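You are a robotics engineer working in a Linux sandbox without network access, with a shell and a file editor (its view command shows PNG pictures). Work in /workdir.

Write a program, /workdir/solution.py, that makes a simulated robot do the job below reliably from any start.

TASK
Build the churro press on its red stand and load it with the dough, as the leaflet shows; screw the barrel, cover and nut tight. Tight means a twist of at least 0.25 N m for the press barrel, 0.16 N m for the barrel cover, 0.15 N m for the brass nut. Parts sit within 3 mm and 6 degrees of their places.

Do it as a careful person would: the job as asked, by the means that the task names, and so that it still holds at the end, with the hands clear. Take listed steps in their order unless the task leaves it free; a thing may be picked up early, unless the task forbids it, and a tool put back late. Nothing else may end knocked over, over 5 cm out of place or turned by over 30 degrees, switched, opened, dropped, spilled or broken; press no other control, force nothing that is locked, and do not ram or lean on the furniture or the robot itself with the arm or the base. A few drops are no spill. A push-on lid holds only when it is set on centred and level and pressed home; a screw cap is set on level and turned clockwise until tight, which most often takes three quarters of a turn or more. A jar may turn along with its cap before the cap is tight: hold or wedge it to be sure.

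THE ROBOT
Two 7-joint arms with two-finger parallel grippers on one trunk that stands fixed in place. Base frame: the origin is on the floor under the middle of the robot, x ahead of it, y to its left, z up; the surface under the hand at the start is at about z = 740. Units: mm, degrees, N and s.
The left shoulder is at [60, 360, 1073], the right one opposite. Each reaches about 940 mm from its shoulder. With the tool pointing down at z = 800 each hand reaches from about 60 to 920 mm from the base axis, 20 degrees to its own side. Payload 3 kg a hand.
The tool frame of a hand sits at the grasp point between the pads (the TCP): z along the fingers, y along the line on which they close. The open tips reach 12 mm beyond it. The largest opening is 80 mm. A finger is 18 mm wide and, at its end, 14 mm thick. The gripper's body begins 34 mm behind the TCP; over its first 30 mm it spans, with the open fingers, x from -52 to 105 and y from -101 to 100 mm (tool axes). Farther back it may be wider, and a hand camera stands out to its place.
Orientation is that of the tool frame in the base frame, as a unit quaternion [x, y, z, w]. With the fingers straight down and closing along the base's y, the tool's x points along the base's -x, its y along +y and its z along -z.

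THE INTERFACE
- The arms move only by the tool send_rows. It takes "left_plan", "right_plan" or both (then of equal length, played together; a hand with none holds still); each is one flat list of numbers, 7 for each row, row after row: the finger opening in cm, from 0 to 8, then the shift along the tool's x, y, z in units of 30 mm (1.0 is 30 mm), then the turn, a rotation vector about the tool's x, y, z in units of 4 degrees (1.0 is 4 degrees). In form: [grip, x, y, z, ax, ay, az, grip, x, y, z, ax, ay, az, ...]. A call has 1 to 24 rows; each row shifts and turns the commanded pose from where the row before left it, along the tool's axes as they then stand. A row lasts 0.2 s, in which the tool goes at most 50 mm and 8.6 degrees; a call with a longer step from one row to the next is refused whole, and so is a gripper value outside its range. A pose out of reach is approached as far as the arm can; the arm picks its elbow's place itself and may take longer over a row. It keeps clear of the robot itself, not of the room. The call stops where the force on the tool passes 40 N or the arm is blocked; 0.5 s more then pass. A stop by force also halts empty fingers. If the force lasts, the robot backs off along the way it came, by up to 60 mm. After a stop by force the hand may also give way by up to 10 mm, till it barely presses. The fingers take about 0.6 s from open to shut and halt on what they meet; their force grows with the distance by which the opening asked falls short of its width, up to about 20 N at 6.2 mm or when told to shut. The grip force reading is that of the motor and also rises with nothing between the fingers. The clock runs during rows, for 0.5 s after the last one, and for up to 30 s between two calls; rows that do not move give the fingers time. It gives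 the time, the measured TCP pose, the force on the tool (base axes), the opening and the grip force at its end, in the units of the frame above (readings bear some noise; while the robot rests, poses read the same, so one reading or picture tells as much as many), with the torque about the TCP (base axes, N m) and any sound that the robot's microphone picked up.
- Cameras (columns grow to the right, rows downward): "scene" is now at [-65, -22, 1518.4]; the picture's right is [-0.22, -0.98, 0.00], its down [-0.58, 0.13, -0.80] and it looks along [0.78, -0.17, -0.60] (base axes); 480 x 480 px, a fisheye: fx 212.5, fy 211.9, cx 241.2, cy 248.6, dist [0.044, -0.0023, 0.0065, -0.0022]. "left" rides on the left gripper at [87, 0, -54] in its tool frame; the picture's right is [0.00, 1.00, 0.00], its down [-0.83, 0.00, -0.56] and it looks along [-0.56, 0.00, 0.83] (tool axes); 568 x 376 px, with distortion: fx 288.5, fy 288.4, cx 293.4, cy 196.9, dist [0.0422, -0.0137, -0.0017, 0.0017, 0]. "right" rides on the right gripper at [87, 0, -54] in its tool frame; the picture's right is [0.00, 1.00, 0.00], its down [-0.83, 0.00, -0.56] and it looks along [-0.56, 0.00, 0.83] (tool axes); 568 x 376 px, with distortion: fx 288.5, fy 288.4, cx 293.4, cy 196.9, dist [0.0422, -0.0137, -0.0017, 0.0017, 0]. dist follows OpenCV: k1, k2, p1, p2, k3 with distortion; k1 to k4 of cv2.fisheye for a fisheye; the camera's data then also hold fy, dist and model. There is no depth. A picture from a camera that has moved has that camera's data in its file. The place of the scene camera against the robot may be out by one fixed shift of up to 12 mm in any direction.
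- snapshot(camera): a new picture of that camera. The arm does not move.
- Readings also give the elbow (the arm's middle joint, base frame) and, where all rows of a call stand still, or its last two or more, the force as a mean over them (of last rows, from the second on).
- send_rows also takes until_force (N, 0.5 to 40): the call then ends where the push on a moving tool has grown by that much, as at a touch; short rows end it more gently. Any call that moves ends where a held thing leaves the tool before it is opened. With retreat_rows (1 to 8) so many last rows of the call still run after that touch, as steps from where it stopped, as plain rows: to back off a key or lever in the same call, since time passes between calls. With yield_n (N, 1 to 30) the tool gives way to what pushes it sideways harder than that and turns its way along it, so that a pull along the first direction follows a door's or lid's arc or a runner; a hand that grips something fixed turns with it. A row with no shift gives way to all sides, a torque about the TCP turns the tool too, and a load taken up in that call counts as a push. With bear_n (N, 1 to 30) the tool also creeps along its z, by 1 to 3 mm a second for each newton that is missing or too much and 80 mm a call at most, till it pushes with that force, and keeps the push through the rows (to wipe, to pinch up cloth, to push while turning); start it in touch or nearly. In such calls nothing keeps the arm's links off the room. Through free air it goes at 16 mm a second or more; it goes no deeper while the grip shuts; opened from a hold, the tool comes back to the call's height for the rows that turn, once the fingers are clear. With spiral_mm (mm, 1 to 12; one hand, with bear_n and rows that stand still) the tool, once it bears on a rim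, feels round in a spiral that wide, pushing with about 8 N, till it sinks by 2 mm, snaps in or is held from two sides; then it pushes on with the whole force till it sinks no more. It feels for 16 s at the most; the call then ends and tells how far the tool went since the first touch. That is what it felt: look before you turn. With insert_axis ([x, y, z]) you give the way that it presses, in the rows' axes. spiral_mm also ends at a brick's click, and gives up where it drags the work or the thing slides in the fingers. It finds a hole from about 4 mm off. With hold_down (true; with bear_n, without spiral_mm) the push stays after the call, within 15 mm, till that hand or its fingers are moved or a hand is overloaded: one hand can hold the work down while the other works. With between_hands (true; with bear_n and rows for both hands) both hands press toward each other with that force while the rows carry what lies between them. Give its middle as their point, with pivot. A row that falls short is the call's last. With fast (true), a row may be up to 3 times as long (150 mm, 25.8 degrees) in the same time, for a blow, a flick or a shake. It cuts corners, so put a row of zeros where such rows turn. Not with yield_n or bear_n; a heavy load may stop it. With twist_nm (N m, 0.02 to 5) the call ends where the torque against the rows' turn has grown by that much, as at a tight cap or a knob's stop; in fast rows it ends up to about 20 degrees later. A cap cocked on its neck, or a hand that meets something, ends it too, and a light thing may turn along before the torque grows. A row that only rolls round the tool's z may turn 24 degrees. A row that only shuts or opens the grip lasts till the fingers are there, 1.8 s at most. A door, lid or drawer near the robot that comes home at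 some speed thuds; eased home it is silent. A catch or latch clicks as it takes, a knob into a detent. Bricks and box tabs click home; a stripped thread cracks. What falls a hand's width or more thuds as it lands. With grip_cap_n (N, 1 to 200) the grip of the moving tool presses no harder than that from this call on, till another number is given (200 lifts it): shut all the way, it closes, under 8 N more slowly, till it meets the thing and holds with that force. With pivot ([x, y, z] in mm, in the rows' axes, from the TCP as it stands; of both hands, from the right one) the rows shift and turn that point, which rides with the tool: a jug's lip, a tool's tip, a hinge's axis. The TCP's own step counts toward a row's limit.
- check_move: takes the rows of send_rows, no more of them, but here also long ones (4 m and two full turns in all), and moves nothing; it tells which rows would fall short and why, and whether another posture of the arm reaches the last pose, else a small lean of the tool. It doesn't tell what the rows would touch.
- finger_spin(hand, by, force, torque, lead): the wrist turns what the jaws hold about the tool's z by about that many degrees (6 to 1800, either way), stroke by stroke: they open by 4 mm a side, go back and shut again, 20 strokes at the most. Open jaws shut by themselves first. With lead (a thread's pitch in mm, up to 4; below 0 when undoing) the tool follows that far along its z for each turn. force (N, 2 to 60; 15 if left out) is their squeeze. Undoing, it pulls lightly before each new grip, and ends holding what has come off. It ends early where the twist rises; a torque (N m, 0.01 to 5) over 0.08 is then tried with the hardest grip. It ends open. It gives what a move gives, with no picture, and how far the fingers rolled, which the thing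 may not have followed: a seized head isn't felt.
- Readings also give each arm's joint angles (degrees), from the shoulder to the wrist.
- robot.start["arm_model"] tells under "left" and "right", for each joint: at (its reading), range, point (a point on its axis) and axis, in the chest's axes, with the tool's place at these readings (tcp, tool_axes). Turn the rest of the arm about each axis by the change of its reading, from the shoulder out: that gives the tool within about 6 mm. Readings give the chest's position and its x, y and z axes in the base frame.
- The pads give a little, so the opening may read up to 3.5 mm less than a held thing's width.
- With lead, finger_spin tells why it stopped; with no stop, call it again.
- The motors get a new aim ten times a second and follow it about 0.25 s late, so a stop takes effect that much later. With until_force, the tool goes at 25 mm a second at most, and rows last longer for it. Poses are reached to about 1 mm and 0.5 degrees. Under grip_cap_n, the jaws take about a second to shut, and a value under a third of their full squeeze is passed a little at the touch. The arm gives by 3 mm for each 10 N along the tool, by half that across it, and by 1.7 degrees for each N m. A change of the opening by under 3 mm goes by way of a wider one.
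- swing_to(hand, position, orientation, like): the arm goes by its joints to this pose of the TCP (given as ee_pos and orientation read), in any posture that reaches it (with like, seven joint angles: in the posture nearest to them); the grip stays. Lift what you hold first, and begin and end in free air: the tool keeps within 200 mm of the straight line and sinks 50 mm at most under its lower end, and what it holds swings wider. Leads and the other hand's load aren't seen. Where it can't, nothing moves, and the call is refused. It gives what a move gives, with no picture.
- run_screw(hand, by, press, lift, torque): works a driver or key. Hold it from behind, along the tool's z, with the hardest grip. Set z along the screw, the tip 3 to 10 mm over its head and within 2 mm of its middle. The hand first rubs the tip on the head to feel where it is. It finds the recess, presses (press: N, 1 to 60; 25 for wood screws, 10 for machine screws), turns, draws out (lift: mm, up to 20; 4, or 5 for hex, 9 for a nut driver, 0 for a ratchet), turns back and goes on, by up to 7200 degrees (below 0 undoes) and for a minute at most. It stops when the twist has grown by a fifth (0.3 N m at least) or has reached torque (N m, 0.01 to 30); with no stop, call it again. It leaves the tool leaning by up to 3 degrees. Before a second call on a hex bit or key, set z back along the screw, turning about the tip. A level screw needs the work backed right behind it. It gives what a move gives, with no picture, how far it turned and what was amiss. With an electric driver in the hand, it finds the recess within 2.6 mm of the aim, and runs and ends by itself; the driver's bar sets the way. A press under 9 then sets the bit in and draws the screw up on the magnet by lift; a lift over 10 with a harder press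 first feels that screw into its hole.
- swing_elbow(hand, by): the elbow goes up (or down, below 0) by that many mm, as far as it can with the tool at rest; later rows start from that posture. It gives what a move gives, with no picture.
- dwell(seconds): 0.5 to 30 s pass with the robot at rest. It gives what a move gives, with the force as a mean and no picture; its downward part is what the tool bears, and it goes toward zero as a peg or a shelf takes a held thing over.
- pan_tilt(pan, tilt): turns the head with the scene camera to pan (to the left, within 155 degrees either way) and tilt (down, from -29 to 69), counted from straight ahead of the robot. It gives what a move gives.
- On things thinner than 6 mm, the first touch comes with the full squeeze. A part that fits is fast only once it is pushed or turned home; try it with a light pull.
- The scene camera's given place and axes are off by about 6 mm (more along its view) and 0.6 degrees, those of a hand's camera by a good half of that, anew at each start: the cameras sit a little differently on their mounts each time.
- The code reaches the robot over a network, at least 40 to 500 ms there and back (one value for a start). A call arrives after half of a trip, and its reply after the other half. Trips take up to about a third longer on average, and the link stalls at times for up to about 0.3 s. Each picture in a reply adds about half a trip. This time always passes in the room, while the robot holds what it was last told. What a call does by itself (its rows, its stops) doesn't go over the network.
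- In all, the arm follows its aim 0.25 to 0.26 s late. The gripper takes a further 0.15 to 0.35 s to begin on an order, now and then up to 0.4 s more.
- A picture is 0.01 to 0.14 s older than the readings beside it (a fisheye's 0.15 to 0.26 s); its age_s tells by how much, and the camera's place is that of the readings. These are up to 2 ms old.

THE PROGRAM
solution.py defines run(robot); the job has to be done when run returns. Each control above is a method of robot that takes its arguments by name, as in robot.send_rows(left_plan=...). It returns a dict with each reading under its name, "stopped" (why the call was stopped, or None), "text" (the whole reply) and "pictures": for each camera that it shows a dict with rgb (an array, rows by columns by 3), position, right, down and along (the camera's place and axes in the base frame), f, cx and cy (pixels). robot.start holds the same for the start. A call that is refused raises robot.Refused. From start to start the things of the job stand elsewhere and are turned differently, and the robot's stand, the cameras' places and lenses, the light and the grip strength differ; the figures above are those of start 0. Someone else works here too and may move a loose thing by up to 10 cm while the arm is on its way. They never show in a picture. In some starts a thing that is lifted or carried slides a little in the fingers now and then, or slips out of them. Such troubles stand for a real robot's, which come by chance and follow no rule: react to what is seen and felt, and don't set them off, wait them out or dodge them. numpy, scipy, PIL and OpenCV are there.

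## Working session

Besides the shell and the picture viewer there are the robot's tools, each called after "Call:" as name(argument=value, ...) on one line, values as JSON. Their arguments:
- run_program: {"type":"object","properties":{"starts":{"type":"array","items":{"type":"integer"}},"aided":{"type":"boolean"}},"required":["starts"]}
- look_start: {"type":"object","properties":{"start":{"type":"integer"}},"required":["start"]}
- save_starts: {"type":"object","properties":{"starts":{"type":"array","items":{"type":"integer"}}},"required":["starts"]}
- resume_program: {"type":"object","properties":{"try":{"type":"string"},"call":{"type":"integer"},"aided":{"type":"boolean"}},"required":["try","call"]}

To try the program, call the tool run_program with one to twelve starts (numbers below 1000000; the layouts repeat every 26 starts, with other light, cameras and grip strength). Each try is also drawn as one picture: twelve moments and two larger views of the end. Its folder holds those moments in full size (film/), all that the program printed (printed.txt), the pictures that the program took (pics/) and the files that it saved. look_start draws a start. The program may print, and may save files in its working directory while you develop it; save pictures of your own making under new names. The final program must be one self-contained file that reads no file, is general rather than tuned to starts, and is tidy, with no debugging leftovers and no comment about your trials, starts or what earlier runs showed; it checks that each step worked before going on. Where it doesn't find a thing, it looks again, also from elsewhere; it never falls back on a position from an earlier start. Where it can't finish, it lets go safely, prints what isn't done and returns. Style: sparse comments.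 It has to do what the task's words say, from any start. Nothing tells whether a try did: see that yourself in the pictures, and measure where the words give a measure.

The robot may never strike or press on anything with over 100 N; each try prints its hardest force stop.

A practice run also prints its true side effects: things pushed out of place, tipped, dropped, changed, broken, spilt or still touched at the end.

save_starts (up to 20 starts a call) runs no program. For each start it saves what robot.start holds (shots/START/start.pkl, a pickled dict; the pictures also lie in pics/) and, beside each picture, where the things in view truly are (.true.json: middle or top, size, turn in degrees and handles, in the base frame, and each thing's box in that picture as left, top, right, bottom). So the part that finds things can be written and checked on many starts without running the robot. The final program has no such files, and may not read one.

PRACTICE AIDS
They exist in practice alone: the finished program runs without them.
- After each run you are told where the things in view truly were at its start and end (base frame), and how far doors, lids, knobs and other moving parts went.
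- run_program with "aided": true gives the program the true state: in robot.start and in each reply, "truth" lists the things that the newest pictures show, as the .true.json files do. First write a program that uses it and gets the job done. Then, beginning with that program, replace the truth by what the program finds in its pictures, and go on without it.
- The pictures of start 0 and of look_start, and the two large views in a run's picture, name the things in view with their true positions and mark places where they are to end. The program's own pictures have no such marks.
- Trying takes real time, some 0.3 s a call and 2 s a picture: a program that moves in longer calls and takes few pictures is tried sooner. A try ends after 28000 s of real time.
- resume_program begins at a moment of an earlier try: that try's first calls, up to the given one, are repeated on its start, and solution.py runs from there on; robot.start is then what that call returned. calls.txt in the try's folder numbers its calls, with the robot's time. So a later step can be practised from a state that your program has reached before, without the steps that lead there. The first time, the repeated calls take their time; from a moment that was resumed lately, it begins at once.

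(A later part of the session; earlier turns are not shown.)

Call:
run_program(starts=[78,79,81,84,85,87,89,91,93,95,97,98], aided=true)

```text
start 78: the program ran to its end; ended at 888 s after 389 calls; force stops 0; side effects: none; picture: runs/046_start78/film.png
truly, at the start (base frame, mm): press stand middle [740.0, -176.0, 772.0], turned 143.0 degrees; nozzle collar middle [586.0, -191.0, 753.0], turned 84.0 degrees; star nozzle middle [666.0, -11.0, 747.0], turned -59.0 degrees; sealing ring middle [334.0, 160.0, 743.0], turned 57.0 degrees; dough roll middle [477.0, 207.0, 769.0], turned 79.0 degrees; press plunger middle [780.0, -17.0, 808.0], turned 139.0 degrees; wooden handle middle [665.0, -430.0, 747.0], turned -21.0 degrees; press barrel middle [581.0, 455.0, 797.0], turned -177.0 degrees; barrel cover middle [542.0, 74.0, 752.0], turned -20.0 degrees; brass nut middle [498.0, -150.0, 750.0], turned -156.0 degrees; dough board middle [660.0, 220.0, 746.0], turned -90.0 degrees
truly, at the end (base frame, mm): press stand middle [740.0, -176.0, 772.0], turned 143.0 degrees; nozzle collar middle [739.0, -175.0, 799.0], turned 142.0 degrees; sealing ring middle [739.0, -175.0, 801.0], turned 96.0 degrees; press plunger middle [739.0, -176.0, 948.0], turned 144.0 degrees; wooden handle middle [739.0, -176.0, 995.0], turned -37.0 degrees; press barrel middle [739.0, -175.0, 861.0], turned -17.0 degrees; barrel cover middle [739.0, -175.0, 921.0], turned 160.0 degrees; brass nut middle [739.0, -176.0, 1011.0], turned 177.0 degrees
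press barrel: tight at 0.66 N m
barrel cover: tight at 0.41 N m
brass nut: tight at 0.19 N m
The press is built, loaded and screwed tight.
t=888 calls=389 cpu=89

start 79: the program ran to its end; ended at 1415 s after 608 calls; force stops 0; side effects: none; picture: runs/046_start79/film.png
truly, at the start (base frame, mm): press stand middle [695.0, -27.0, 772.0], turned 174.0 degrees; nozzle collar middle [492.0, 180.0, 753.0], turned -107.0 degrees; star nozzle middle [552.0, 52.0, 747.0], turned -163.0 degrees; sealing ring middle [580.0, 375.0, 743.0], turned 47.0 degrees; dough roll middle [692.0, 319.0, 781.0], turned 40.0 degrees; press plunger middle [730.0, -382.0, 808.0], turned -10.0 degrees; wooden handle middle [721.0, -134.0, 747.0], turned 176.0 degrees; press barrel middle [654.0, 121.0, 797.0], turned -72.0 degrees; barrel cover middle [567.0, -224.0, 752.0], turned 127.0 degrees; dough board middle [709.0, 288.0, 746.0], turned -97.0 degrees
truly, at the end (base frame, mm): press stand middle [695.0, -27.0, 772.0], turned 174.0 degrees; nozzle collar middle [694.0, -27.0, 799.0], turned -6.0 degrees; sealing ring middle [695.0, -27.0, 801.0], turned 46.0 degrees; wooden handle middle [694.0, -27.0, 995.0], turned 152.0 degrees; press barrel middle [694.0, -27.0, 861.0], turned 132.0 degrees; barrel cover middle [694.0, -27.0, 921.0], turned -79.0 degrees; brass nut middle [512.0, 3.0, 750.0], turned -128.0 degrees
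press barrel: the press barrel has shifted in the fingers
press barrel: tight at 0.48 N m
barrel cover: tight at 0.51 N m
brass nut: the brass nut slipped out of the fingers
brass nut: the brass nut is not where it was
brass nut: the brass nut does not go into its place
brass nut: the brass nut is not where it was
brass nut: the brass nut slipped out of the fingers
brass nut: the brass nut does not go into its place
brass nut: the brass nut does not go into its place
brass nut: the brass nut slipped out of the fingers
gave up on this step: brass nut. Not done: brass nut
t=1414 calls=608 cpu=99

start 81: the program ran to its end; ended at 1109 s after 476 calls; force stops 0; side effects: none; picture: runs/046_start81/film.png
truly, at the start (base frame, mm): press stand middle [532.0, -123.0, 772.0], turned -94.0 degrees; nozzle collar middle [562.0, 78.0, 753.0], turned 177.0 degrees; star nozzle middle [619.0, 313.0, 747.0], turned -3.0 degrees; sealing ring middle [428.0, 65.0, 743.0], turned -172.0 degrees; dough roll middle [611.0, 384.0, 769.0], turned 29.0 degrees; press plunger middle [734.0, -74.0, 808.0], turned -135.0 degrees; wooden handle middle [449.0, -364.0, 747.0], turned 31.0 degrees; press barrel middle [767.0, 50.0, 797.0], turned -8.0 degrees; barrel cover middle [733.0, -385.0, 752.0], turned 155.0 degrees; brass nut middle [657.0, -284.0, 750.0], turned -7.0 degrees; dough board middle [710.0, 220.0, 746.0], turned -90.0 degrees
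truly, at the end (base frame, mm): press stand middle [532.0, -123.0, 772.0], turned -94.0 degrees; nozzle collar middle [532.0, -123.0, 799.0], turned -95.0 degrees; sealing ring middle [532.0, -123.0, 801.0], turned -180.0 degrees; press plunger middle [531.0, -123.0, 948.0], turned 82.0 degrees; wooden handle middle [532.0, -123.0, 995.0], turned 84.0 degrees; press barrel middle [532.0, -123.0, 861.0], turned 103.0 degrees; barrel cover middle [532.0, -123.0, 921.0], turned 51.0 degrees; brass nut middle [531.0, -123.0, 1011.0], turned 100.0 degrees
star nozzle: the star nozzle slipped out of the fingers
star nozzle: the star nozzle slipped out of the fingers
press barrel: tight at 0.64 N m
plunger: the plunger slipped out of the fingers
barrel cover: tight at 0.48 N m
brass nut: tight at 0.19 N m
The press is built, loaded and screwed tight.
t=1109 calls=476 cpu=111

start 84: the program ran to its end; ended at 977 s after 482 calls; force stops 0; side effects: none; picture: runs/046_start84/film.png
truly, at the start (base frame, mm): press stand middle [759.0, 73.0, 772.0], turned 177.0 degrees; nozzle collar middle [476.0, 244.0, 753.0], turned 24.0 degrees; star nozzle middle [481.0, 11.0, 747.0], turned -157.0 degrees; sealing ring middle [472.0, 382.0, 743.0], turned 54.0 degrees; dough roll middle [603.0, 441.0, 769.0], turned 65.0 degrees; press plunger middle [765.0, -62.0, 808.0], turned 69.0 degrees; wooden handle middle [580.0, -239.0, 747.0], turned -166.0 degrees; press barrel middle [825.0, 376.0, 797.0], turned 169.0 degrees; barrel cover middle [564.0, 0.0, 752.0], turned -114.0 degrees; brass nut middle [711.0, -289.0, 750.0], turned 42.0 degrees; dough board middle [710.0, 320.0, 746.0], turned -90.0 degrees
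truly, at the end (base frame, mm): press stand middle [759.0, 73.0, 772.0], turned 177.0 degrees; nozzle collar middle [758.0, 73.0, 799.0], turned -4.0 degrees; sealing ring middle [758.0, 72.0, 801.0], turned 49.0 degrees; press plunger middle [758.0, 72.0, 948.0], turned 179.0 degrees; wooden handle middle [758.0, 72.0, 995.0], turned -3.0 degrees; press barrel middle [758.0, 73.0, 861.0], turned -177.0 degrees; barrel cover middle [758.0, 73.0, 921.0], turned -140.0 degrees; brass nut middle [758.0, 72.0, 1011.0], turned 134.0 degrees
press barrel: the press barrel has shifted in the fingers
press barrel: tight at 0.41 N m
barrel cover: tight at 0.46 N m
brass nut: the brass nut slipped out of the fingers
brass nut: tight at 0.19 N m
The press is built, loaded and screwed tight.
t=977 calls=482 cpu=88

start 85: the program ran to its end; ended at 839 s after 396 calls; force stops 0; side effects: none; picture: runs/046_start85/film.png
truly, at the start (base frame, mm): press stand middle [588.0, 21.0, 772.0], turned 53.0 degrees; nozzle collar middle [768.0, 2.0, 753.0], turned -112.0 degrees; star nozzle middle [756.0, 320.0, 747.0], turned 170.0 degrees; sealing ring middle [437.0, 198.0, 743.0], turned -9.0 degrees; dough roll middle [513.0, 276.0, 769.0], turned -71.0 degrees; press plunger middle [768.0, -203.0, 808.0], turned 179.0 degrees; wooden handle middle [474.0, -384.0, 747.0], turned 126.0 degrees; press barrel middle [537.0, 369.0, 797.0], turned -77.0 degrees; barrel cover middle [596.0, -309.0, 752.0], turned -109.0 degrees; brass nut middle [563.0, -192.0, 750.0], turned 41.0 degrees; dough board middle [710.0, 220.0, 746.0], turned -90.0 degrees; churro press leaflet middle [973.0, -208.0, 873.0], turned -91.0 degrees
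truly, at the end (base frame, mm): press stand middle [588.0, 21.0, 772.0], turned 53.0 degrees; nozzle collar middle [589.0, 22.0, 799.0], turned -128.0 degrees; sealing ring middle [588.0, 23.0, 801.0], turned -14.0 degrees; wooden handle middle [588.0, 22.0, 995.0], turned -127.0 degrees; press barrel middle [589.0, 22.0, 861.0], turned -74.0 degrees; barrel cover middle [589.0, 22.0, 921.0], turned 68.0 degrees; brass nut middle [588.0, 22.0, 1011.0], turned -160.0 degrees
press barrel: tight at 0.46 N m
barrel cover: tight at 0.74 N m
brass nut: tight at 0.18 N m
The press is built, loaded and screwed tight.
t=839 calls=396 cpu=96

start 87: the program ran to its end; ended at 883 s after 415 calls; force stops 0; side effects: none; picture: runs/046_start87/film.png
truly, at the start (base frame, mm): press stand middle [526.0, -89.0, 772.0], turned -135.0 degrees; nozzle collar middle [558.0, 194.0, 753.0], turned 80.0 degrees; star nozzle middle [792.0, 70.0, 747.0], turned 40.0 degrees; sealing ring middle [633.0, 412.0, 743.0], turned 2.0 degrees; dough roll middle [554.0, 367.0, 769.0], turned 153.0 degrees; press plunger middle [713.0, 5.0, 808.0], turned 149.0 degrees; wooden handle middle [709.0, -322.0, 747.0], turned -84.0 degrees; press barrel middle [697.0, 176.0, 797.0], turned 146.0 degrees; barrel cover middle [546.0, 69.0, 752.0], turned -161.0 degrees; brass nut middle [764.0, -279.0, 750.0], turned -35.0 degrees; dough board middle [760.0, 320.0, 746.0], turned -90.0 degrees
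truly, at the end (base frame, mm): press stand middle [526.0, -90.0, 772.0], turned -135.0 degrees; nozzle collar middle [527.0, -89.0, 799.0], turned 44.0 degrees; wooden handle middle [527.0, -90.0, 995.0], turned -135.0 degrees; press barrel middle [527.0, -89.0, 861.0], turned -179.0 degrees; barrel cover middle [527.0, -89.0, 921.0], turned -117.0 degrees; brass nut middle [527.0, -90.0, 1011.0], turned 171.0 degrees
press barrel: tight at 0.42 N m
barrel cover: tight at 0.66 N m
handle: the handle slipped out of the fingers
brass nut: tight at 0.19 N m
The press is built, loaded and screwed tight.
t=882 calls=415 cpu=107

start 89: the program ran to its end; ended at 1004 s after 488 calls; force stops 0; side effects: none; picture: runs/046_start89/film.png
truly, at the start (base frame, mm): press stand middle [764.0, -207.0, 772.0], turned 146.0 degrees; nozzle collar middle [559.0, 376.0, 753.0], turned -159.0 degrees; star nozzle middle [724.0, -5.0, 747.0], turned -120.0 degrees; sealing ring middle [393.0, 156.0, 743.0], turned 112.0 degrees; dough roll middle [819.0, 372.0, 761.0], turned 0.0 degrees; press plunger middle [609.0, -208.0, 808.0], turned -13.0 degrees; wooden handle middle [476.0, -364.0, 747.0], turned -173.0 degrees; press barrel middle [521.0, 103.0, 797.0], turned -100.0 degrees; barrel cover middle [627.0, -34.0, 752.0], turned 48.0 degrees; brass nut middle [580.0, -501.0, 750.0], turned -4.0 degrees; dough board middle [796.0, 240.0, 746.0], turned -66.0 degrees
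truly, at the end (base frame, mm): press stand middle [764.0, -207.0, 772.0], turned 146.0 degrees; nozzle collar middle [763.0, -207.0, 799.0], turned 145.0 degrees; sealing ring middle [763.0, -207.0, 801.0], turned 107.0 degrees; dough roll middle [761.0, -206.0, 851.0], turned -34.0 degrees; press plunger middle [763.0, -207.0, 948.0], turned 150.0 degrees; wooden handle middle [763.0, -207.0, 995.0], turned 146.0 degrees; press barrel middle [763.0, -207.0, 861.0], turned 105.0 degrees; barrel cover middle [763.0, -207.0, 921.0], turned 78.0 degrees
press barrel: tight at 0.43 N m
barrel cover: the right arm was held up: out of reach
barrel cover: the right arm was held up: out of reach
barrel cover: the right arm was held up: out of reach
barrel cover: the right arm was held up: out of reach
barrel cover: the right arm was held up: out of reach
barrel cover: tight at 0.44 N m
brass nut: tight at 0.18 N m
The press is built, loaded and screwed tight.
t=1004 calls=488 cpu=108

start 91: the program ran to its end; ended at 885 s after 417 calls; force stops 0; side effects: none; picture: runs/046_start91/film.png
truly, at the start (base frame, mm): press stand middle [697.0, 44.0, 772.0], turned 0.0 degrees; nozzle collar middle [550.0, -152.0, 753.0], turned 158.0 degrees; star nozzle middle [719.0, 328.0, 747.0], turned -108.0 degrees; sealing ring middle [524.0, 326.0, 743.0], turned 100.0 degrees; dough roll middle [566.0, 249.0, 769.0], turned -164.0 degrees; press plunger middle [702.0, -455.0, 808.0], turned -45.0 degrees; wooden handle middle [602.0, -318.0, 747.0], turned -162.0 degrees; press barrel middle [483.0, 128.0, 797.0], turned -126.0 degrees; barrel cover middle [423.0, -237.0, 752.0], turned -12.0 degrees; dough board middle [660.0, 220.0, 746.0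], turned -90.0 degrees; churro press leaflet middle [910.0, -58.0, 873.0], turned -92.0 degrees
truly, at the end (base frame, mm): press stand middle [697.0, 44.0, 772.0], turned 0.0 degrees; nozzle collar middle [697.0, 44.0, 799.0], turned 180.0 degrees; sealing ring middle [696.0, 43.0, 801.0], turned 109.0 degrees; wooden handle middle [697.0, 43.0, 995.0], turned -180.0 degrees; press barrel middle [697.0, 44.0, 861.0], turned 82.0 degrees; barrel cover middle [697.0, 44.0, 921.0], turned -158.0 degrees; brass nut middle [697.0, 43.0, 1011.0], turned -163.0 degrees
press barrel: tight at 0.54 N m
barrel cover: tight at 0.41 N m
brass nut: tight at 0.18 N m
The press is built, loaded and screwed tight.
t=885 calls=417 cpu=97

start 93: the program ran to its end; ended at 873 s after 423 calls; force stops 0; side effects: none; picture: runs/046_start93/film.png
truly, at the start (base frame, mm): press stand middle [586.0, -35.0, 772.0], turned -148.0 degrees; nozzle collar middle [481.0, 145.0, 753.0], turned 6.0 degrees; star nozzle middle [506.0, 404.0, 747.0], turned 64.0 degrees; sealing ring middle [666.0, 477.0, 743.0], turned -83.0 degrees; dough roll middle [707.0, 484.0, 773.0], turned -168.0 degrees; press plunger middle [767.0, -94.0, 808.0], turned 175.0 degrees; wooden handle middle [601.0, -253.0, 747.0], turned -72.0 degrees; press barrel middle [738.0, 242.0, 797.0], turned 168.0 degrees; barrel cover middle [662.0, 110.0, 752.0], turned 82.0 degrees; brass nut middle [701.0, -255.0, 750.0], turned 37.0 degrees; dough board middle [710.0, 370.0, 746.0], turned -90.0 degrees
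truly, at the end (base frame, mm): press stand middle [586.0, -35.0, 772.0], turned -148.0 degrees; nozzle collar middle [586.0, -35.0, 799.0], turned 31.0 degrees; press plunger middle [587.0, -35.0, 948.0], turned 36.0 degrees; wooden handle middle [587.0, -35.0, 995.0], turned -148.0 degrees; press barrel middle [586.0, -35.0, 861.0], turned -23.0 degrees; barrel cover middle [586.0, -35.0, 921.0], turned -70.0 degrees
press barrel: tight at 0.57 N m
barrel cover: tight at 0.69 N m
brass nut: tight at 0.18 N m
The press is built, loaded and screwed tight.
t=873 calls=423 cpu=99

start 95: the program ran to its end; ended at 951 s after 414 calls; force stops 0; side effects: none; picture: runs/046_start95/film.png
truly, at the start (base frame, mm): press stand middle [725.0, -129.0, 772.0], turned 169.0 degrees; nozzle collar middle [461.0, 4.0, 753.0], turned 145.0 degrees; star nozzle middle [585.0, -143.0, 747.0], turned 159.0 degrees; sealing ring middle [564.0, 367.0, 743.0], turned -137.0 degrees; dough roll middle [752.0, 158.0, 769.0], turned 83.0 degrees; press plunger middle [578.0, -18.0, 808.0], turned 43.0 degrees; wooden handle middle [660.0, -311.0, 747.0], turned -84.0 degrees; press barrel middle [698.0, 48.0, 797.0], turned 61.0 degrees; barrel cover middle [483.0, -186.0, 752.0], turned -44.0 degrees; brass nut middle [598.0, -274.0, 750.0], turned -37.0 degrees; dough board middle [660.0, 170.0, 746.0], turned -90.0 degrees
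truly, at the end (base frame, mm): press stand middle [725.0, -129.0, 772.0], turned 169.0 degrees; nozzle collar middle [725.0, -129.0, 799.0], turned 169.0 degrees; sealing ring middle [725.0, -129.0, 801.0], turned 17.0 degrees; dough roll middle [722.0, -128.0, 851.0], turned -121.0 degrees; press plunger middle [725.0, -129.0, 948.0], turned -101.0 degrees; wooden handle middle [725.0, -129.0, 995.0], turned 169.0 degrees; press barrel middle [725.0, -129.0, 861.0], turned -99.0 degrees; barrel cover middle [725.0, -129.0, 921.0], turned 136.0 degrees; brass nut middle [725.0, -129.0, 1011.0], turned 119.0 degrees
press barrel: tight at 0.45 N m
barrel cover: tight at 0.39 N m
brass nut: tight at 0.18 N m
The press is built, loaded and screwed tight.
t=951 calls=414 cpu=92

start 97: the program ran to its end; ended at 790 s after 349 calls; force stops 0; side effects: none; picture: runs/046_start97/film.png
truly, at the start (base frame, mm): press stand middle [487.0, 126.0, 772.0], turned -166.0 degrees; nozzle collar middle [687.0, 6.0, 753.0], turned 134.0 degrees; star nozzle middle [645.0, 242.0, 747.0], turned 19.0 degrees; sealing ring middle [588.0, 322.0, 743.0], turned -73.0 degrees; dough roll middle [764.0, 261.0, 769.0], turned -40.0 degrees; press plunger middle [721.0, 142.0, 808.0], turned -158.0 degrees; wooden handle middle [741.0, -234.0, 747.0], turned -69.0 degrees; press barrel middle [803.0, 54.0, 797.0], turned -81.0 degrees; barrel cover middle [560.0, -58.0, 752.0], turned -125.0 degrees; brass nut middle [510.0, -281.0, 750.0], turned 37.0 degrees; dough board middle [710.0, 370.0, 746.0], turned -90.0 degrees
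truly, at the end (base frame, mm): press stand middle [487.0, 126.0, 772.0], turned -166.0 degrees; nozzle collar middle [487.0, 126.0, 799.0], turned -166.0 degrees; press plunger middle [487.0, 126.0, 948.0], turned -153.0 degrees; wooden handle middle [741.0, -234.0, 747.0], turned -69.0 degrees; press barrel middle [487.0, 126.0, 861.0], turned 172.0 degrees; barrel cover middle [560.0, -59.0, 752.0], turned -126.0 degrees; brass nut middle [510.0, -281.0, 750.0], turned 37.0 degrees
nozzle collar: the nozzle collar has shifted in the fingers
press barrel: tight at 0.41 N m
barrel cover: the barrel cover slipped out of the fingers
barrel cover: the fingers closed on 9 mm instead of on the barrel cover
barrel cover: the fingers closed on 9 mm instead of on the barrel cover
barrel cover: the fingers closed on 10 mm instead of on the barrel cover
barrel cover: the fingers closed on 9 mm instead of on the barrel cover
barrel cover: the fingers closed on 10 mm instead of on the barrel cover
barrel cover: the fingers closed on 9 mm instead of on the barrel cover
barrel cover: the fingers closed on 9 mm instead of on the barrel cover
gave up on this step: barrel cover. Not done: barrel cover, handle, brass nut
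t=790 calls=349 cpu=96

start 98: the program ran to its end; ended at 935 s after 453 calls; force stops 0; side effects: none; picture: runs/046_start98/film.png
truly, at the start (base frame, mm): press stand middle [547.0, -41.0, 772.0], turned -141.0 degrees; nozzle collar middle [619.0, 237.0, 753.0], turned -93.0 degrees; star nozzle middle [754.0, -17.0, 747.0], turned -83.0 degrees; sealing ring middle [477.0, 417.0, 743.0], turned 40.0 degrees; dough roll middle [764.0, 348.0, 781.0], turned -29.0 degrees; press plunger middle [723.0, -95.0, 808.0], turned 1.0 degrees; wooden handle middle [834.0, -52.0, 747.0], turned -92.0 degrees; press barrel middle [720.0, 144.0, 797.0], turned -15.0 degrees; barrel cover middle [648.0, -252.0, 752.0], turned 147.0 degrees; brass nut middle [504.0, -284.0, 750.0], turned 52.0 degrees; dough board middle [775.0, 306.0, 746.0], turned -104.0 degrees
truly, at the end (base frame, mm): press stand middle [547.0, -41.0, 772.0], turned -141.0 degrees; nozzle collar middle [546.0, -40.0, 799.0], turned -141.0 degrees; sealing ring middle [547.0, -41.0, 801.0], turned 84.0 degrees; dough roll middle [547.0, -41.0, 851.0], turned -102.0 degrees; wooden handle middle [547.0, -41.0, 995.0], turned -142.0 degrees; press barrel middle [546.0, -40.0, 861.0], turned 23.0 degrees; barrel cover middle [546.0, -40.0, 921.0], turned 13.0 degrees; brass nut middle [547.0, -41.0, 1011.0], turned -166.0 degrees
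press barrel: tight at 0.55 N m
dough: the dough slipped out of the fingers
barrel cover: tight at 0.56 N m
brass nut: tight at 0.18 N m
The press is built, loaded and screwed tight.
t=935 calls=453 cpu=107
```

```bash
cd /workdir && wc -l src/*.py && cat src/f_task.py
```

```text
  102 src/a_base.py
  214 src/b_shapes.py
  578 src/c_vision.py
  254 src/d_motion.py
  352 src/e_plan.py
  461 src/f_task.py
 1961 total


# ---------------------------------------------------------------- the job

VIEWPOINTS = [[(430, 440, 1120, 0, 15), (430, 130, 1120, 0, 15), (660, 90, 1080, 25, 0), (680, 470, 1080, -35, 0)],
              [(380, 300, 1080, 50, 10), (520, 60, 1090, -50, 20), (700, 200, 1080, -90, 10), (640, 520, 1060, 40, 15)],
              [(330, 420, 1000, -60, 20), (380, 60, 1080, 70, 25), (700, 60, 1080, 80, 25), (740, 400, 1040, 0, 20)]]
SLIDE = 6.5  # a load that stops this little short of its seat has slid down in the fingers


class Job:
    def __init__(self, robot):
        self.link = Link(robot)
        self.arms = [Arm(self.link, name) for name in ('left', 'right')]
        self.cameras = {arm.name: Camera() for arm in self.arms}
        self.scene = Scene()
        self.plan = Planner(self.scene, self.arms)
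        self.done = []

    # Getting about and looking

    def at_press(self, pos):
        return STAND in self.scene.bodies and norm(pos[:2] - self.scene.on_axis(0)[:2]) < 70

    def park(self, arm):
        if not arm.aim.near(arm.rest, 10, 5):
            arm.move(*self.plan.route(arm, arm.rest), speed=45)
            arm.arrive()

    def travel(self, arm, goal):
        other = self.plan.partner(arm)
        if not other.busy:
            self.park(other)
        if arm.aim.near(goal, 10, 8):
            arm.move(goal)
        else:
            arm.move(*self.plan.route(arm, goal), speed=30 if arm.load else 45)
        arm.arrive()

    def photograph(self, arm):
        picture = self.link('snapshot', camera=arm.name)['pictures'][arm.name]
        view = View(self.cameras[arm.name], picture, arm.frame, arm.opening)
        if arm.load:
            self.watch_load(arm, view)
        return view

    def watch_load(self, arm, view):
        part = arm.load.shape
        shifted = part not in (NOZZLE, NUT) and self.scene.shifted_load(arm.held, view)
        self.scene.bodies[part] = shifted or arm.held
        if shifted:
            arm.load = shifted.moved(arm.frame.inverse())
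            raise Trouble(f'the {part.name} has shifted in the fingers')

    def photographs(self, arm, poses):
        """Pictures from those of the poses that the arm can get to."""
        views = []
        for pose in poses:
            try:
                self.travel(arm, pose)
            except Trouble:
                continue
            views.append(self.photograph(arm))
        return views

    def scan(self, viewpoints, views):
        for arm in self.arms:
            arm.jaws = 80.0
            views += self.photographs(arm, [Pose(vec(x, arm.side * y, z), arm.side * yaw, tilt)
                                            for x, y, z, yaw, tilt in viewpoints])
        self.scene.find_all(views)

    def survey(self):
        """Looks over the table, from new places each time, until everything is found."""
        views = []
        for viewpoints in VIEWPOINTS:
            self.scan(viewpoints, views)
            if not self.scene.lost:
                return views
        raise Trouble('not found: ' + ', '.join(shape.name for shape in self.scene.lost))

    def get_bearings(self):
        views = self.survey()
        self.scene.calibrate(views)
        above = self.scene.on_axis(170)
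        for arm in reversed(self.arms):
            heading = arm.kin.heading(above)
            views += self.photographs(arm, [Pose(above, heading + arm.side * yaw) for yaw in (-110, -20, 70)])
        self.scene.calibrate(views)

    def look(self, arm, wanted):
        """Updates the scene from where the hand is; `wanted` is a loose part or the stand."""
        scene, view = self.scene, self.photograph(arm)
        if wanted is STAND and not scene.track_press(view):
            raise Trouble('the stand is not where it was')
        if wanted in scene.loose and not scene.track(wanted, view):
            scene.forget(wanted)
            raise Trouble(f'the {wanted.name} is not where it was')
        scene.notice_changes(view, wanted, arm.load and arm.load.shape)

    def approach(self, choose, wanted):
        """Hovers over the chosen place until a look from there no longer changes the choice."""
        last = None
        for looks in range(6):
            move = choose()
            if not move:
                raise Trouble('no hand can get there')
            if last and move.arm is last.arm and move.hover.near(last.hover, 7, 8):
                return move
            if looks > 2 and norm(move.pose.pos - last.pose.pos) < 3:
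                return last
            if not move.arm.load:
                move.arm.jaws = move.opening
            self.travel(move.arm, move.hover)
            self.look(move.arm, wanted)
            last = move
        raise Trouble('things keep moving')

    # Picking up and setting down

    def close_on(self, move, body):
        arm = move.arm
        arm.jaws = move.opening
        arm.settle(move.hover)
        if arm.feel(move.pose, force=7) and arm.aim.pos[2] > move.pose.pos[2] + 2:
            raise Trouble(f'the fingers met something on the way to the {body.shape.name}')
        self.shut(arm, body)

    def shut(self, arm, body):
        arm.play([0])
        if not -4.5 < arm.opening - span(gripped(body, arm.aim)) < 4:
            raise Trouble(f'the fingers closed on {arm.opening:.0f} mm instead of on the {body.shape.name}')

    def take(self, part, destination):
        move = self.approach(lambda: self.plan.grasp(part, destination), part)
        arm = move.arm
        self.close_on(move, move.body)
        arm.load = gripped(move.body, arm.pose)
        arm.move(move.pose.raised(6), move.hover)
        return arm

    def let_go(self, arm, opening, height):
        if arm.load:
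            self.scene.bodies[arm.load.shape] = arm.held
        arm.load, arm.busy = None, False
        arm.open(opening)
        clear = arm.aim.raised(5)
        arm.move(clear, clear.at(max(height, clear.pos[2])), speed=25)

    def put_down(self, arm):
        part = arm.load.shape
        move = self.approach(lambda: self.plan.spot(arm, arm.load), None)
        arm.move(move.hover)
        arm.feel(move.pose.raised(-4), force=4, slowest=2)
        if arm.pose.pos[2] > move.pose.pos[2] + max(13, part.height - part.tips):
            raise Trouble(f'something lies where the {part.name} was to be put')
        self.let_go(arm, move.opening, arm.held.cloud[:, 2].max() + 30)
        body = self.scene.bodies[part]
        self.scene.bodies[part] = resting(part, about_z(body.frame.yaw) if body.frame.lean < 45 else body.frame.rot, body.middle)

    def set_aside(self, part):
        self.put_down(self.take(part, self.plan.spot))

    def make_room(self):
        for part in self.scene.loose:
            if self.plan.shut_in(part):
                self.free(part)
                if self.plan.shut_in(part):
                    self.set_aside(part)

    def rake(self, part):
        move = self.approach(lambda: self.plan.raking(part), part)
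        arm = move.arm
        arm.settle(move.hover)
        if arm.feel(move.pose, force=5) or arm.feel(move.pose.shifted(move.body.middle - self.scene.bodies[part].middle), force=8):
            raise Trouble(f'the fingers met something while drawing the {part.name} nearer')
        self.scene.bodies[part] = move.body
        arm.move(arm.aim.at(move.hover.pos[2]))

    def free(self, part):
        for _ in range(5):
            if self.plan.grasp(part, self.plan.spot):
                return
            out_of_reach = not self.plan.grasp(part, None, self.scene.others(*self.scene.loose))
            if out_of_reach and self.plan.raking(part):
                self.rake(part)
            elif blocker := self.plan.blocker(part):
                self.set_aside(blocker)
        raise Trouble(f'no hand can get at the {part.name}')

    # Mounting

    def lower(self, move):
        """Lowers the load onto its seat, feeling for the way in, and tells whether it got there."""
        arm, part = move.arm, move.arm.load.shape
        square = 13 * (part is HANDLE)
        deepest = move.pose.pos[2] - {DOUGH: 0, PLUNGER: 12}.get(part, 4)

        def gap():
            return arm.held.frame.pos[2] - TABLE - part.seat

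        arm.settle(move.hover.raised(-10))
        for _ in range(3):
            if not arm.feel(arm.aim.at(deepest), force=4, slowest=1.2) and part is PLUNGER:
                self.scene.forget(DOUGH)
                raise Trouble('the plunger meets no dough in the barrel')
            stuck = gap()
            if stuck < SLIDE + square:
                break
            self.photograph(arm)
            arm.bear_down([arm.aim] * 4, 6, spiral_mm=3.5)
            if gap() > stuck - 2 or norm(arm.aim.pos[:2] - move.pose.pos[:2]) > 6:
                return False
        while SLIDE < gap() < SLIDE + square and arm.aim.yaw > move.end_yaw + 5:
            arm.bear_down(line(arm.aim, arm.aim._replace(yaw=max(move.end_yaw, arm.aim.yaw - 30)), spin=1.5), 4)
        if part in (NOZZLE, BARREL, COVER) and 1.2 < gap() < SLIDE:
            arm.wiggle()
            arm.feel(arm.aim.at(deepest), force=4, slowest=1.2)
        return gap() < SLIDE

    def insert(self, arm):
        part = arm.load.shape
        for _ in range(2):
            move = self.approach(lambda: self.plan.seat(arm, arm.load), STAND)
            if self.lower(move):
                break
            arm.move(arm.aim.at(move.hover.pos[2]), speed=12)
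        else:
            raise Trouble(f'the {part.name} does not go into its place')
        if part.thread:
            self.scene.enter_mounted(arm.held)
            arm.load = None
            arm.move(arm.aim._replace(tilt=move.pose.tilt))
            self.stroke(arm, part, move.end_yaw)
        else:
            self.let_go(arm, move.opening, max(self.scene.top, TABLE + part.seat + part.height) + 50)
            self.check(arm, part)

    def check(self, arm, part):
        view = self.photograph(arm)
        self.scene.track_press(view)
        if not self.scene.confirm(part, [view]) and not self.inspect(part):
            raise Trouble(f'the {part.name} does not show in its place')

    def inspect(self, part):
        """Looks for the part on the press from several sides, and tells whether it is in its place."""
        self.scene.bodies.setdefault(part, self.scene.seated(part))
        above = self.scene.on_axis(max(self.scene.top - TABLE, part.seat + part.height) + 65)
        for back, arm in product((0, 45, 90), sorted(self.arms, key=lambda arm: norm(arm.aim.pos - above))):
            arm.jaws, heading = 80.0, arm.kin.heading(above)
            views = self.photographs(arm, [Pose(above - about_z(heading)[:, 0] * back, heading + yaw)
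                                           for yaw in (100 - back / 3, 0, back / 3 - 100)])
            if len(views) > 1:
                self.scene.track_press(views[0])
                self.scene.find_on_press(part, views)
                return part in self.scene.mounted
        raise Trouble('no hand can look at the press')

    def mount(self, part):
        if part in (COLLAR, BARREL):
            self.make_room()
        for _ in range(3):
            if self.plan.grasp(part, self.plan.seat):
                break
            self.free(part)
            if not self.plan.grasp(part, self.plan.seat):
                self.set_aside(part)
        self.insert(self.take(part, self.plan.seat))

    # Screwing

    def wind_up(self, arm, part, end_yaw):
        """Turns on in small steps while the thread resists, and tells whether the part got tight:
        well over the mark at once, or a little over it for long, as when the pads slip."""
        twists, tight = [], part.thread.twist
        while arm.aim.yaw > end_yaw - 6:
            arm.play([arm.aim._replace(yaw=arm.aim.yaw - 2.5)])
            twists.append(arm.read('wrist_torque')[2])
            for steps, last, spare in (2, 2, 0.14), (14, 10, 0.03):
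                if len(twists) >= steps and np.mean(twists[-last:]) > tight + spare:
                    print(f'{part.name}: tight at {np.mean(twists[-last:]):.2f} N m')
                    return True
            if len(twists) > 3 and max(twists[-3:]) < 0.6 * tight:
                break
        return False

    def stroke(self, arm, part, end_yaw):
        """Pushes on the gripped part and turns it clockwise to that yaw. Tells whether it got tight."""
        pitch, _, stop, speed, push = part.thread
        self.scene.enter_mounted(self.scene.bodies[part].shifted(-UP * pitch * (arm.aim.yaw - end_yaw) / 360))
        while arm.aim.yaw > end_yaw + 3:
            start = arm.aim.raised(-push)
            end = start._replace(yaw=end_yaw).raised(-pitch * (start.yaw - end_yaw) / 360)
            if not arm.send([start, *roll(start, end, speed)[:-1], end.raised(push)], twist_nm=stop):
                break
            arm.move(arm.aim._replace(tilt=start.tilt))
            if self.wind_up(arm, part, end_yaw):
                return True
            push = 0
        return False

    def turning_pose(self, move, part):
        """Where to grip a part for a stroke: as high as it stands on its thread, and clear of what lies under it."""
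        lead = part.thread.pitch * (move.pose.yaw - move.end_yaw) / 360
        underside = max(self.scene.bodies[part].frame.pos[2], TABLE + part.seat - part.sink + lead)
        return move.pose._replace(pos=vec(self.scene.on_axis(0)[:2], underside + part.tips + reach_below(move.pose.tilt) + 1))

    def grip_to_turn(self, part, least=30):
        """Grips a mounted part at the start of a stroke and returns the move."""
        move = self.plan.screwing(part, least=least)
        if not move:
            raise Trouble(f'no hand can turn the {part.name}')
        arm = move.arm
        if arm.aim._replace(yaw=move.pose.yaw).near(move.pose, 14, 3):
            self.regrip(move, part)
            return move
        self.clear_press()
        arm.jaws = move.opening
        self.travel(arm, move.hover)
        self.look(arm, STAND)
        pose = self.turning_pose(move, part)
        self.close_on(move._replace(pose=pose, hover=pose.at(move.hover.pos[2])), self.scene.bodies[part])
        return move

    def regrip(self, move, part):
        """Winds the opened hand back round the part and grips it again."""
        arm, pose = move.arm, self.turning_pose(move, part)
        centred = pose._replace(yaw=arm.aim.yaw)
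        arm.play([move.opening, centred, *roll(centred, pose, 22)])
        arm.arrive()
        self.shut(arm, self.scene.bodies[part])

    def clear_press(self):
        for arm in self.arms:
            if not arm.busy and self.at_press(arm.aim.pos):
                self.let_go(arm, max(arm.jaws, arm.opening + 13), self.scene.top + 40)

    def screw(self, part, most, least=30):
        """Turns a mounted part by at most that many degrees. Returns the arm and whether it got tight."""
        move, turned = self.grip_to_turn(part, least), 0
        while not self.stroke(move.arm, part, move.end_yaw):
            turned += move.pose.yaw - move.end_yaw
            if turned >= most:
                return move.arm, False
            self.regrip(move, part)
        return move.arm, True

    def tighten(self, part):
        arm, tight = self.screw(part, 360 * (part.sink / part.thread.pitch + 2))
        self.clear_press()
        if not tight:
            raise Trouble(f'the {part.name} does not get tight')
        self.check(arm, part)

    def turn_handle(self, yaw, within):
        """Turns the handle to that yaw by the nut, which takes it along once it has run down."""
        for _ in range(12):
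            move = self.grip_to_turn(NUT)
            arm = move.arm
            for _ in range(2):
                self.scene.bodies[HANDLE] = self.scene.handle_on_press([self.photograph(arm)])
                behind = (self.scene.bodies[HANDLE].frame.yaw - yaw + within) % 180 - within
                if behind < within:
                    return self.clear_press()
                arm.play(roll(arm.aim, arm.aim._replace(yaw=max(move.end_yaw, arm.aim.yaw - behind)), 7))
        raise Trouble('the handle does not turn into place')

    def tighten_nut(self):
        """The plunger turns freely, so one hand holds the handle while the other tightens the nut."""
        run = 360 * NUT.sink / NUT.thread.pitch
        self.screw(NUT, run - 200)
        move = self.plan.steadying(self.scene.bodies[STAND].frame.yaw + np.arange(0, 180, 15))
        if not move:
            raise Trouble('no hand can hold the handle')
        self.turn_handle(move.pose.yaw, 6)
        move = self.plan.steadying([self.scene.bodies[HANDLE].frame.yaw])
        if not move:
            raise Trouble('no hand can hold the handle as it lies')
        helper = move.arm
        helper.jaws = move.opening
        self.travel(helper, move.hover)
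        self.close_on(move, self.scene.bodies[HANDLE])
        helper.busy = True
        arm, tight = self.screw(NUT, run + 400, least=20)
        self.clear_press()
        self.park(arm)
        self.let_go(helper, move.opening, move.hover.pos[2])
        if not tight:
            raise Trouble('the brass nut does not get tight')

    # Keeping going

    def free_hands(self):
        """Puts down what is held and takes the hands clear, the one that steadies the handle last."""
        for arm in sorted(self.arms, key=lambda arm: arm.busy):
            if arm.dropped:
                self.scene.forget(arm.load.shape)
                arm.load = None
            if arm.load:
                self.put_down(arm)
            elif not arm.aim.near(arm.rest, 10, 5):
                height = self.scene.top + 40 if self.at_press(arm.aim.pos) else min(arm.aim.pos[2] + 40, 1000)
                self.let_go(arm, max(arm.jaws, arm.opening + 13), height)
            if self.plan.partner(arm).busy:
                self.park(arm)

    def recover(self, part):
        """Frees the hands and looks for what is lost. The part in work is first sought on the press,
        except for the dough, which hardly shows inside the barrel."""
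        self.free_hands()
        if part is DOUGH and part in self.scene.lost:
            self.scan(VIEWPOINTS[0], [])
        if part and (part in self.scene.lost or self.at_press(self.scene.bodies[part].middle)):
            self.inspect(part)
        if self.scene.lost:
            self.survey()

    def persist(self, what, action, part=None, attempts=8):
        for attempt in range(attempts):
            try:
                if attempt:
                    self.recover(part)
                self.plan.vary(0.5 * attempt)
                return action()
            except Trouble as trouble:
                print(f'{what}: {trouble}')
        raise Trouble(f'gave up on this step: {what}')

    def step(self, part):
        for due in STEPS[:STEPS.index(part) + 1]:
            if due not in self.scene.mounted:
                self.mount(due)
        if part is NUT:
            self.tighten_nut()
        elif part.thread:
            self.tighten(part)

    def work(self):
        self.persist('finding the parts', self.get_bearings, attempts=2)
        for part in STEPS:
            self.persist(part.name, lambda: self.step(part), part)
            self.done.append(part)
        self.persist('lining up the handle', lambda: self.turn_handle(self.scene.bodies[STAND].frame.yaw, 2.5))

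    def withdraw(self):
        for action in (self.free_hands, *(lambda arm=arm: self.park(arm) for arm in self.arms)):
            try:
                action()
            except Trouble as trouble:
                print(f'withdrawing: {trouble}')


def run(robot):
    job = Job(robot)
    try:
        job.work()
        print('The press is built, loaded and screwed tight.')
    except Trouble as trouble:
        print(f'{trouble}. Not done:', ', '.join(part.name for part in STEPS
                                                 if part not in job.done or part not in job.scene.mounted))
    job.withdraw()
```

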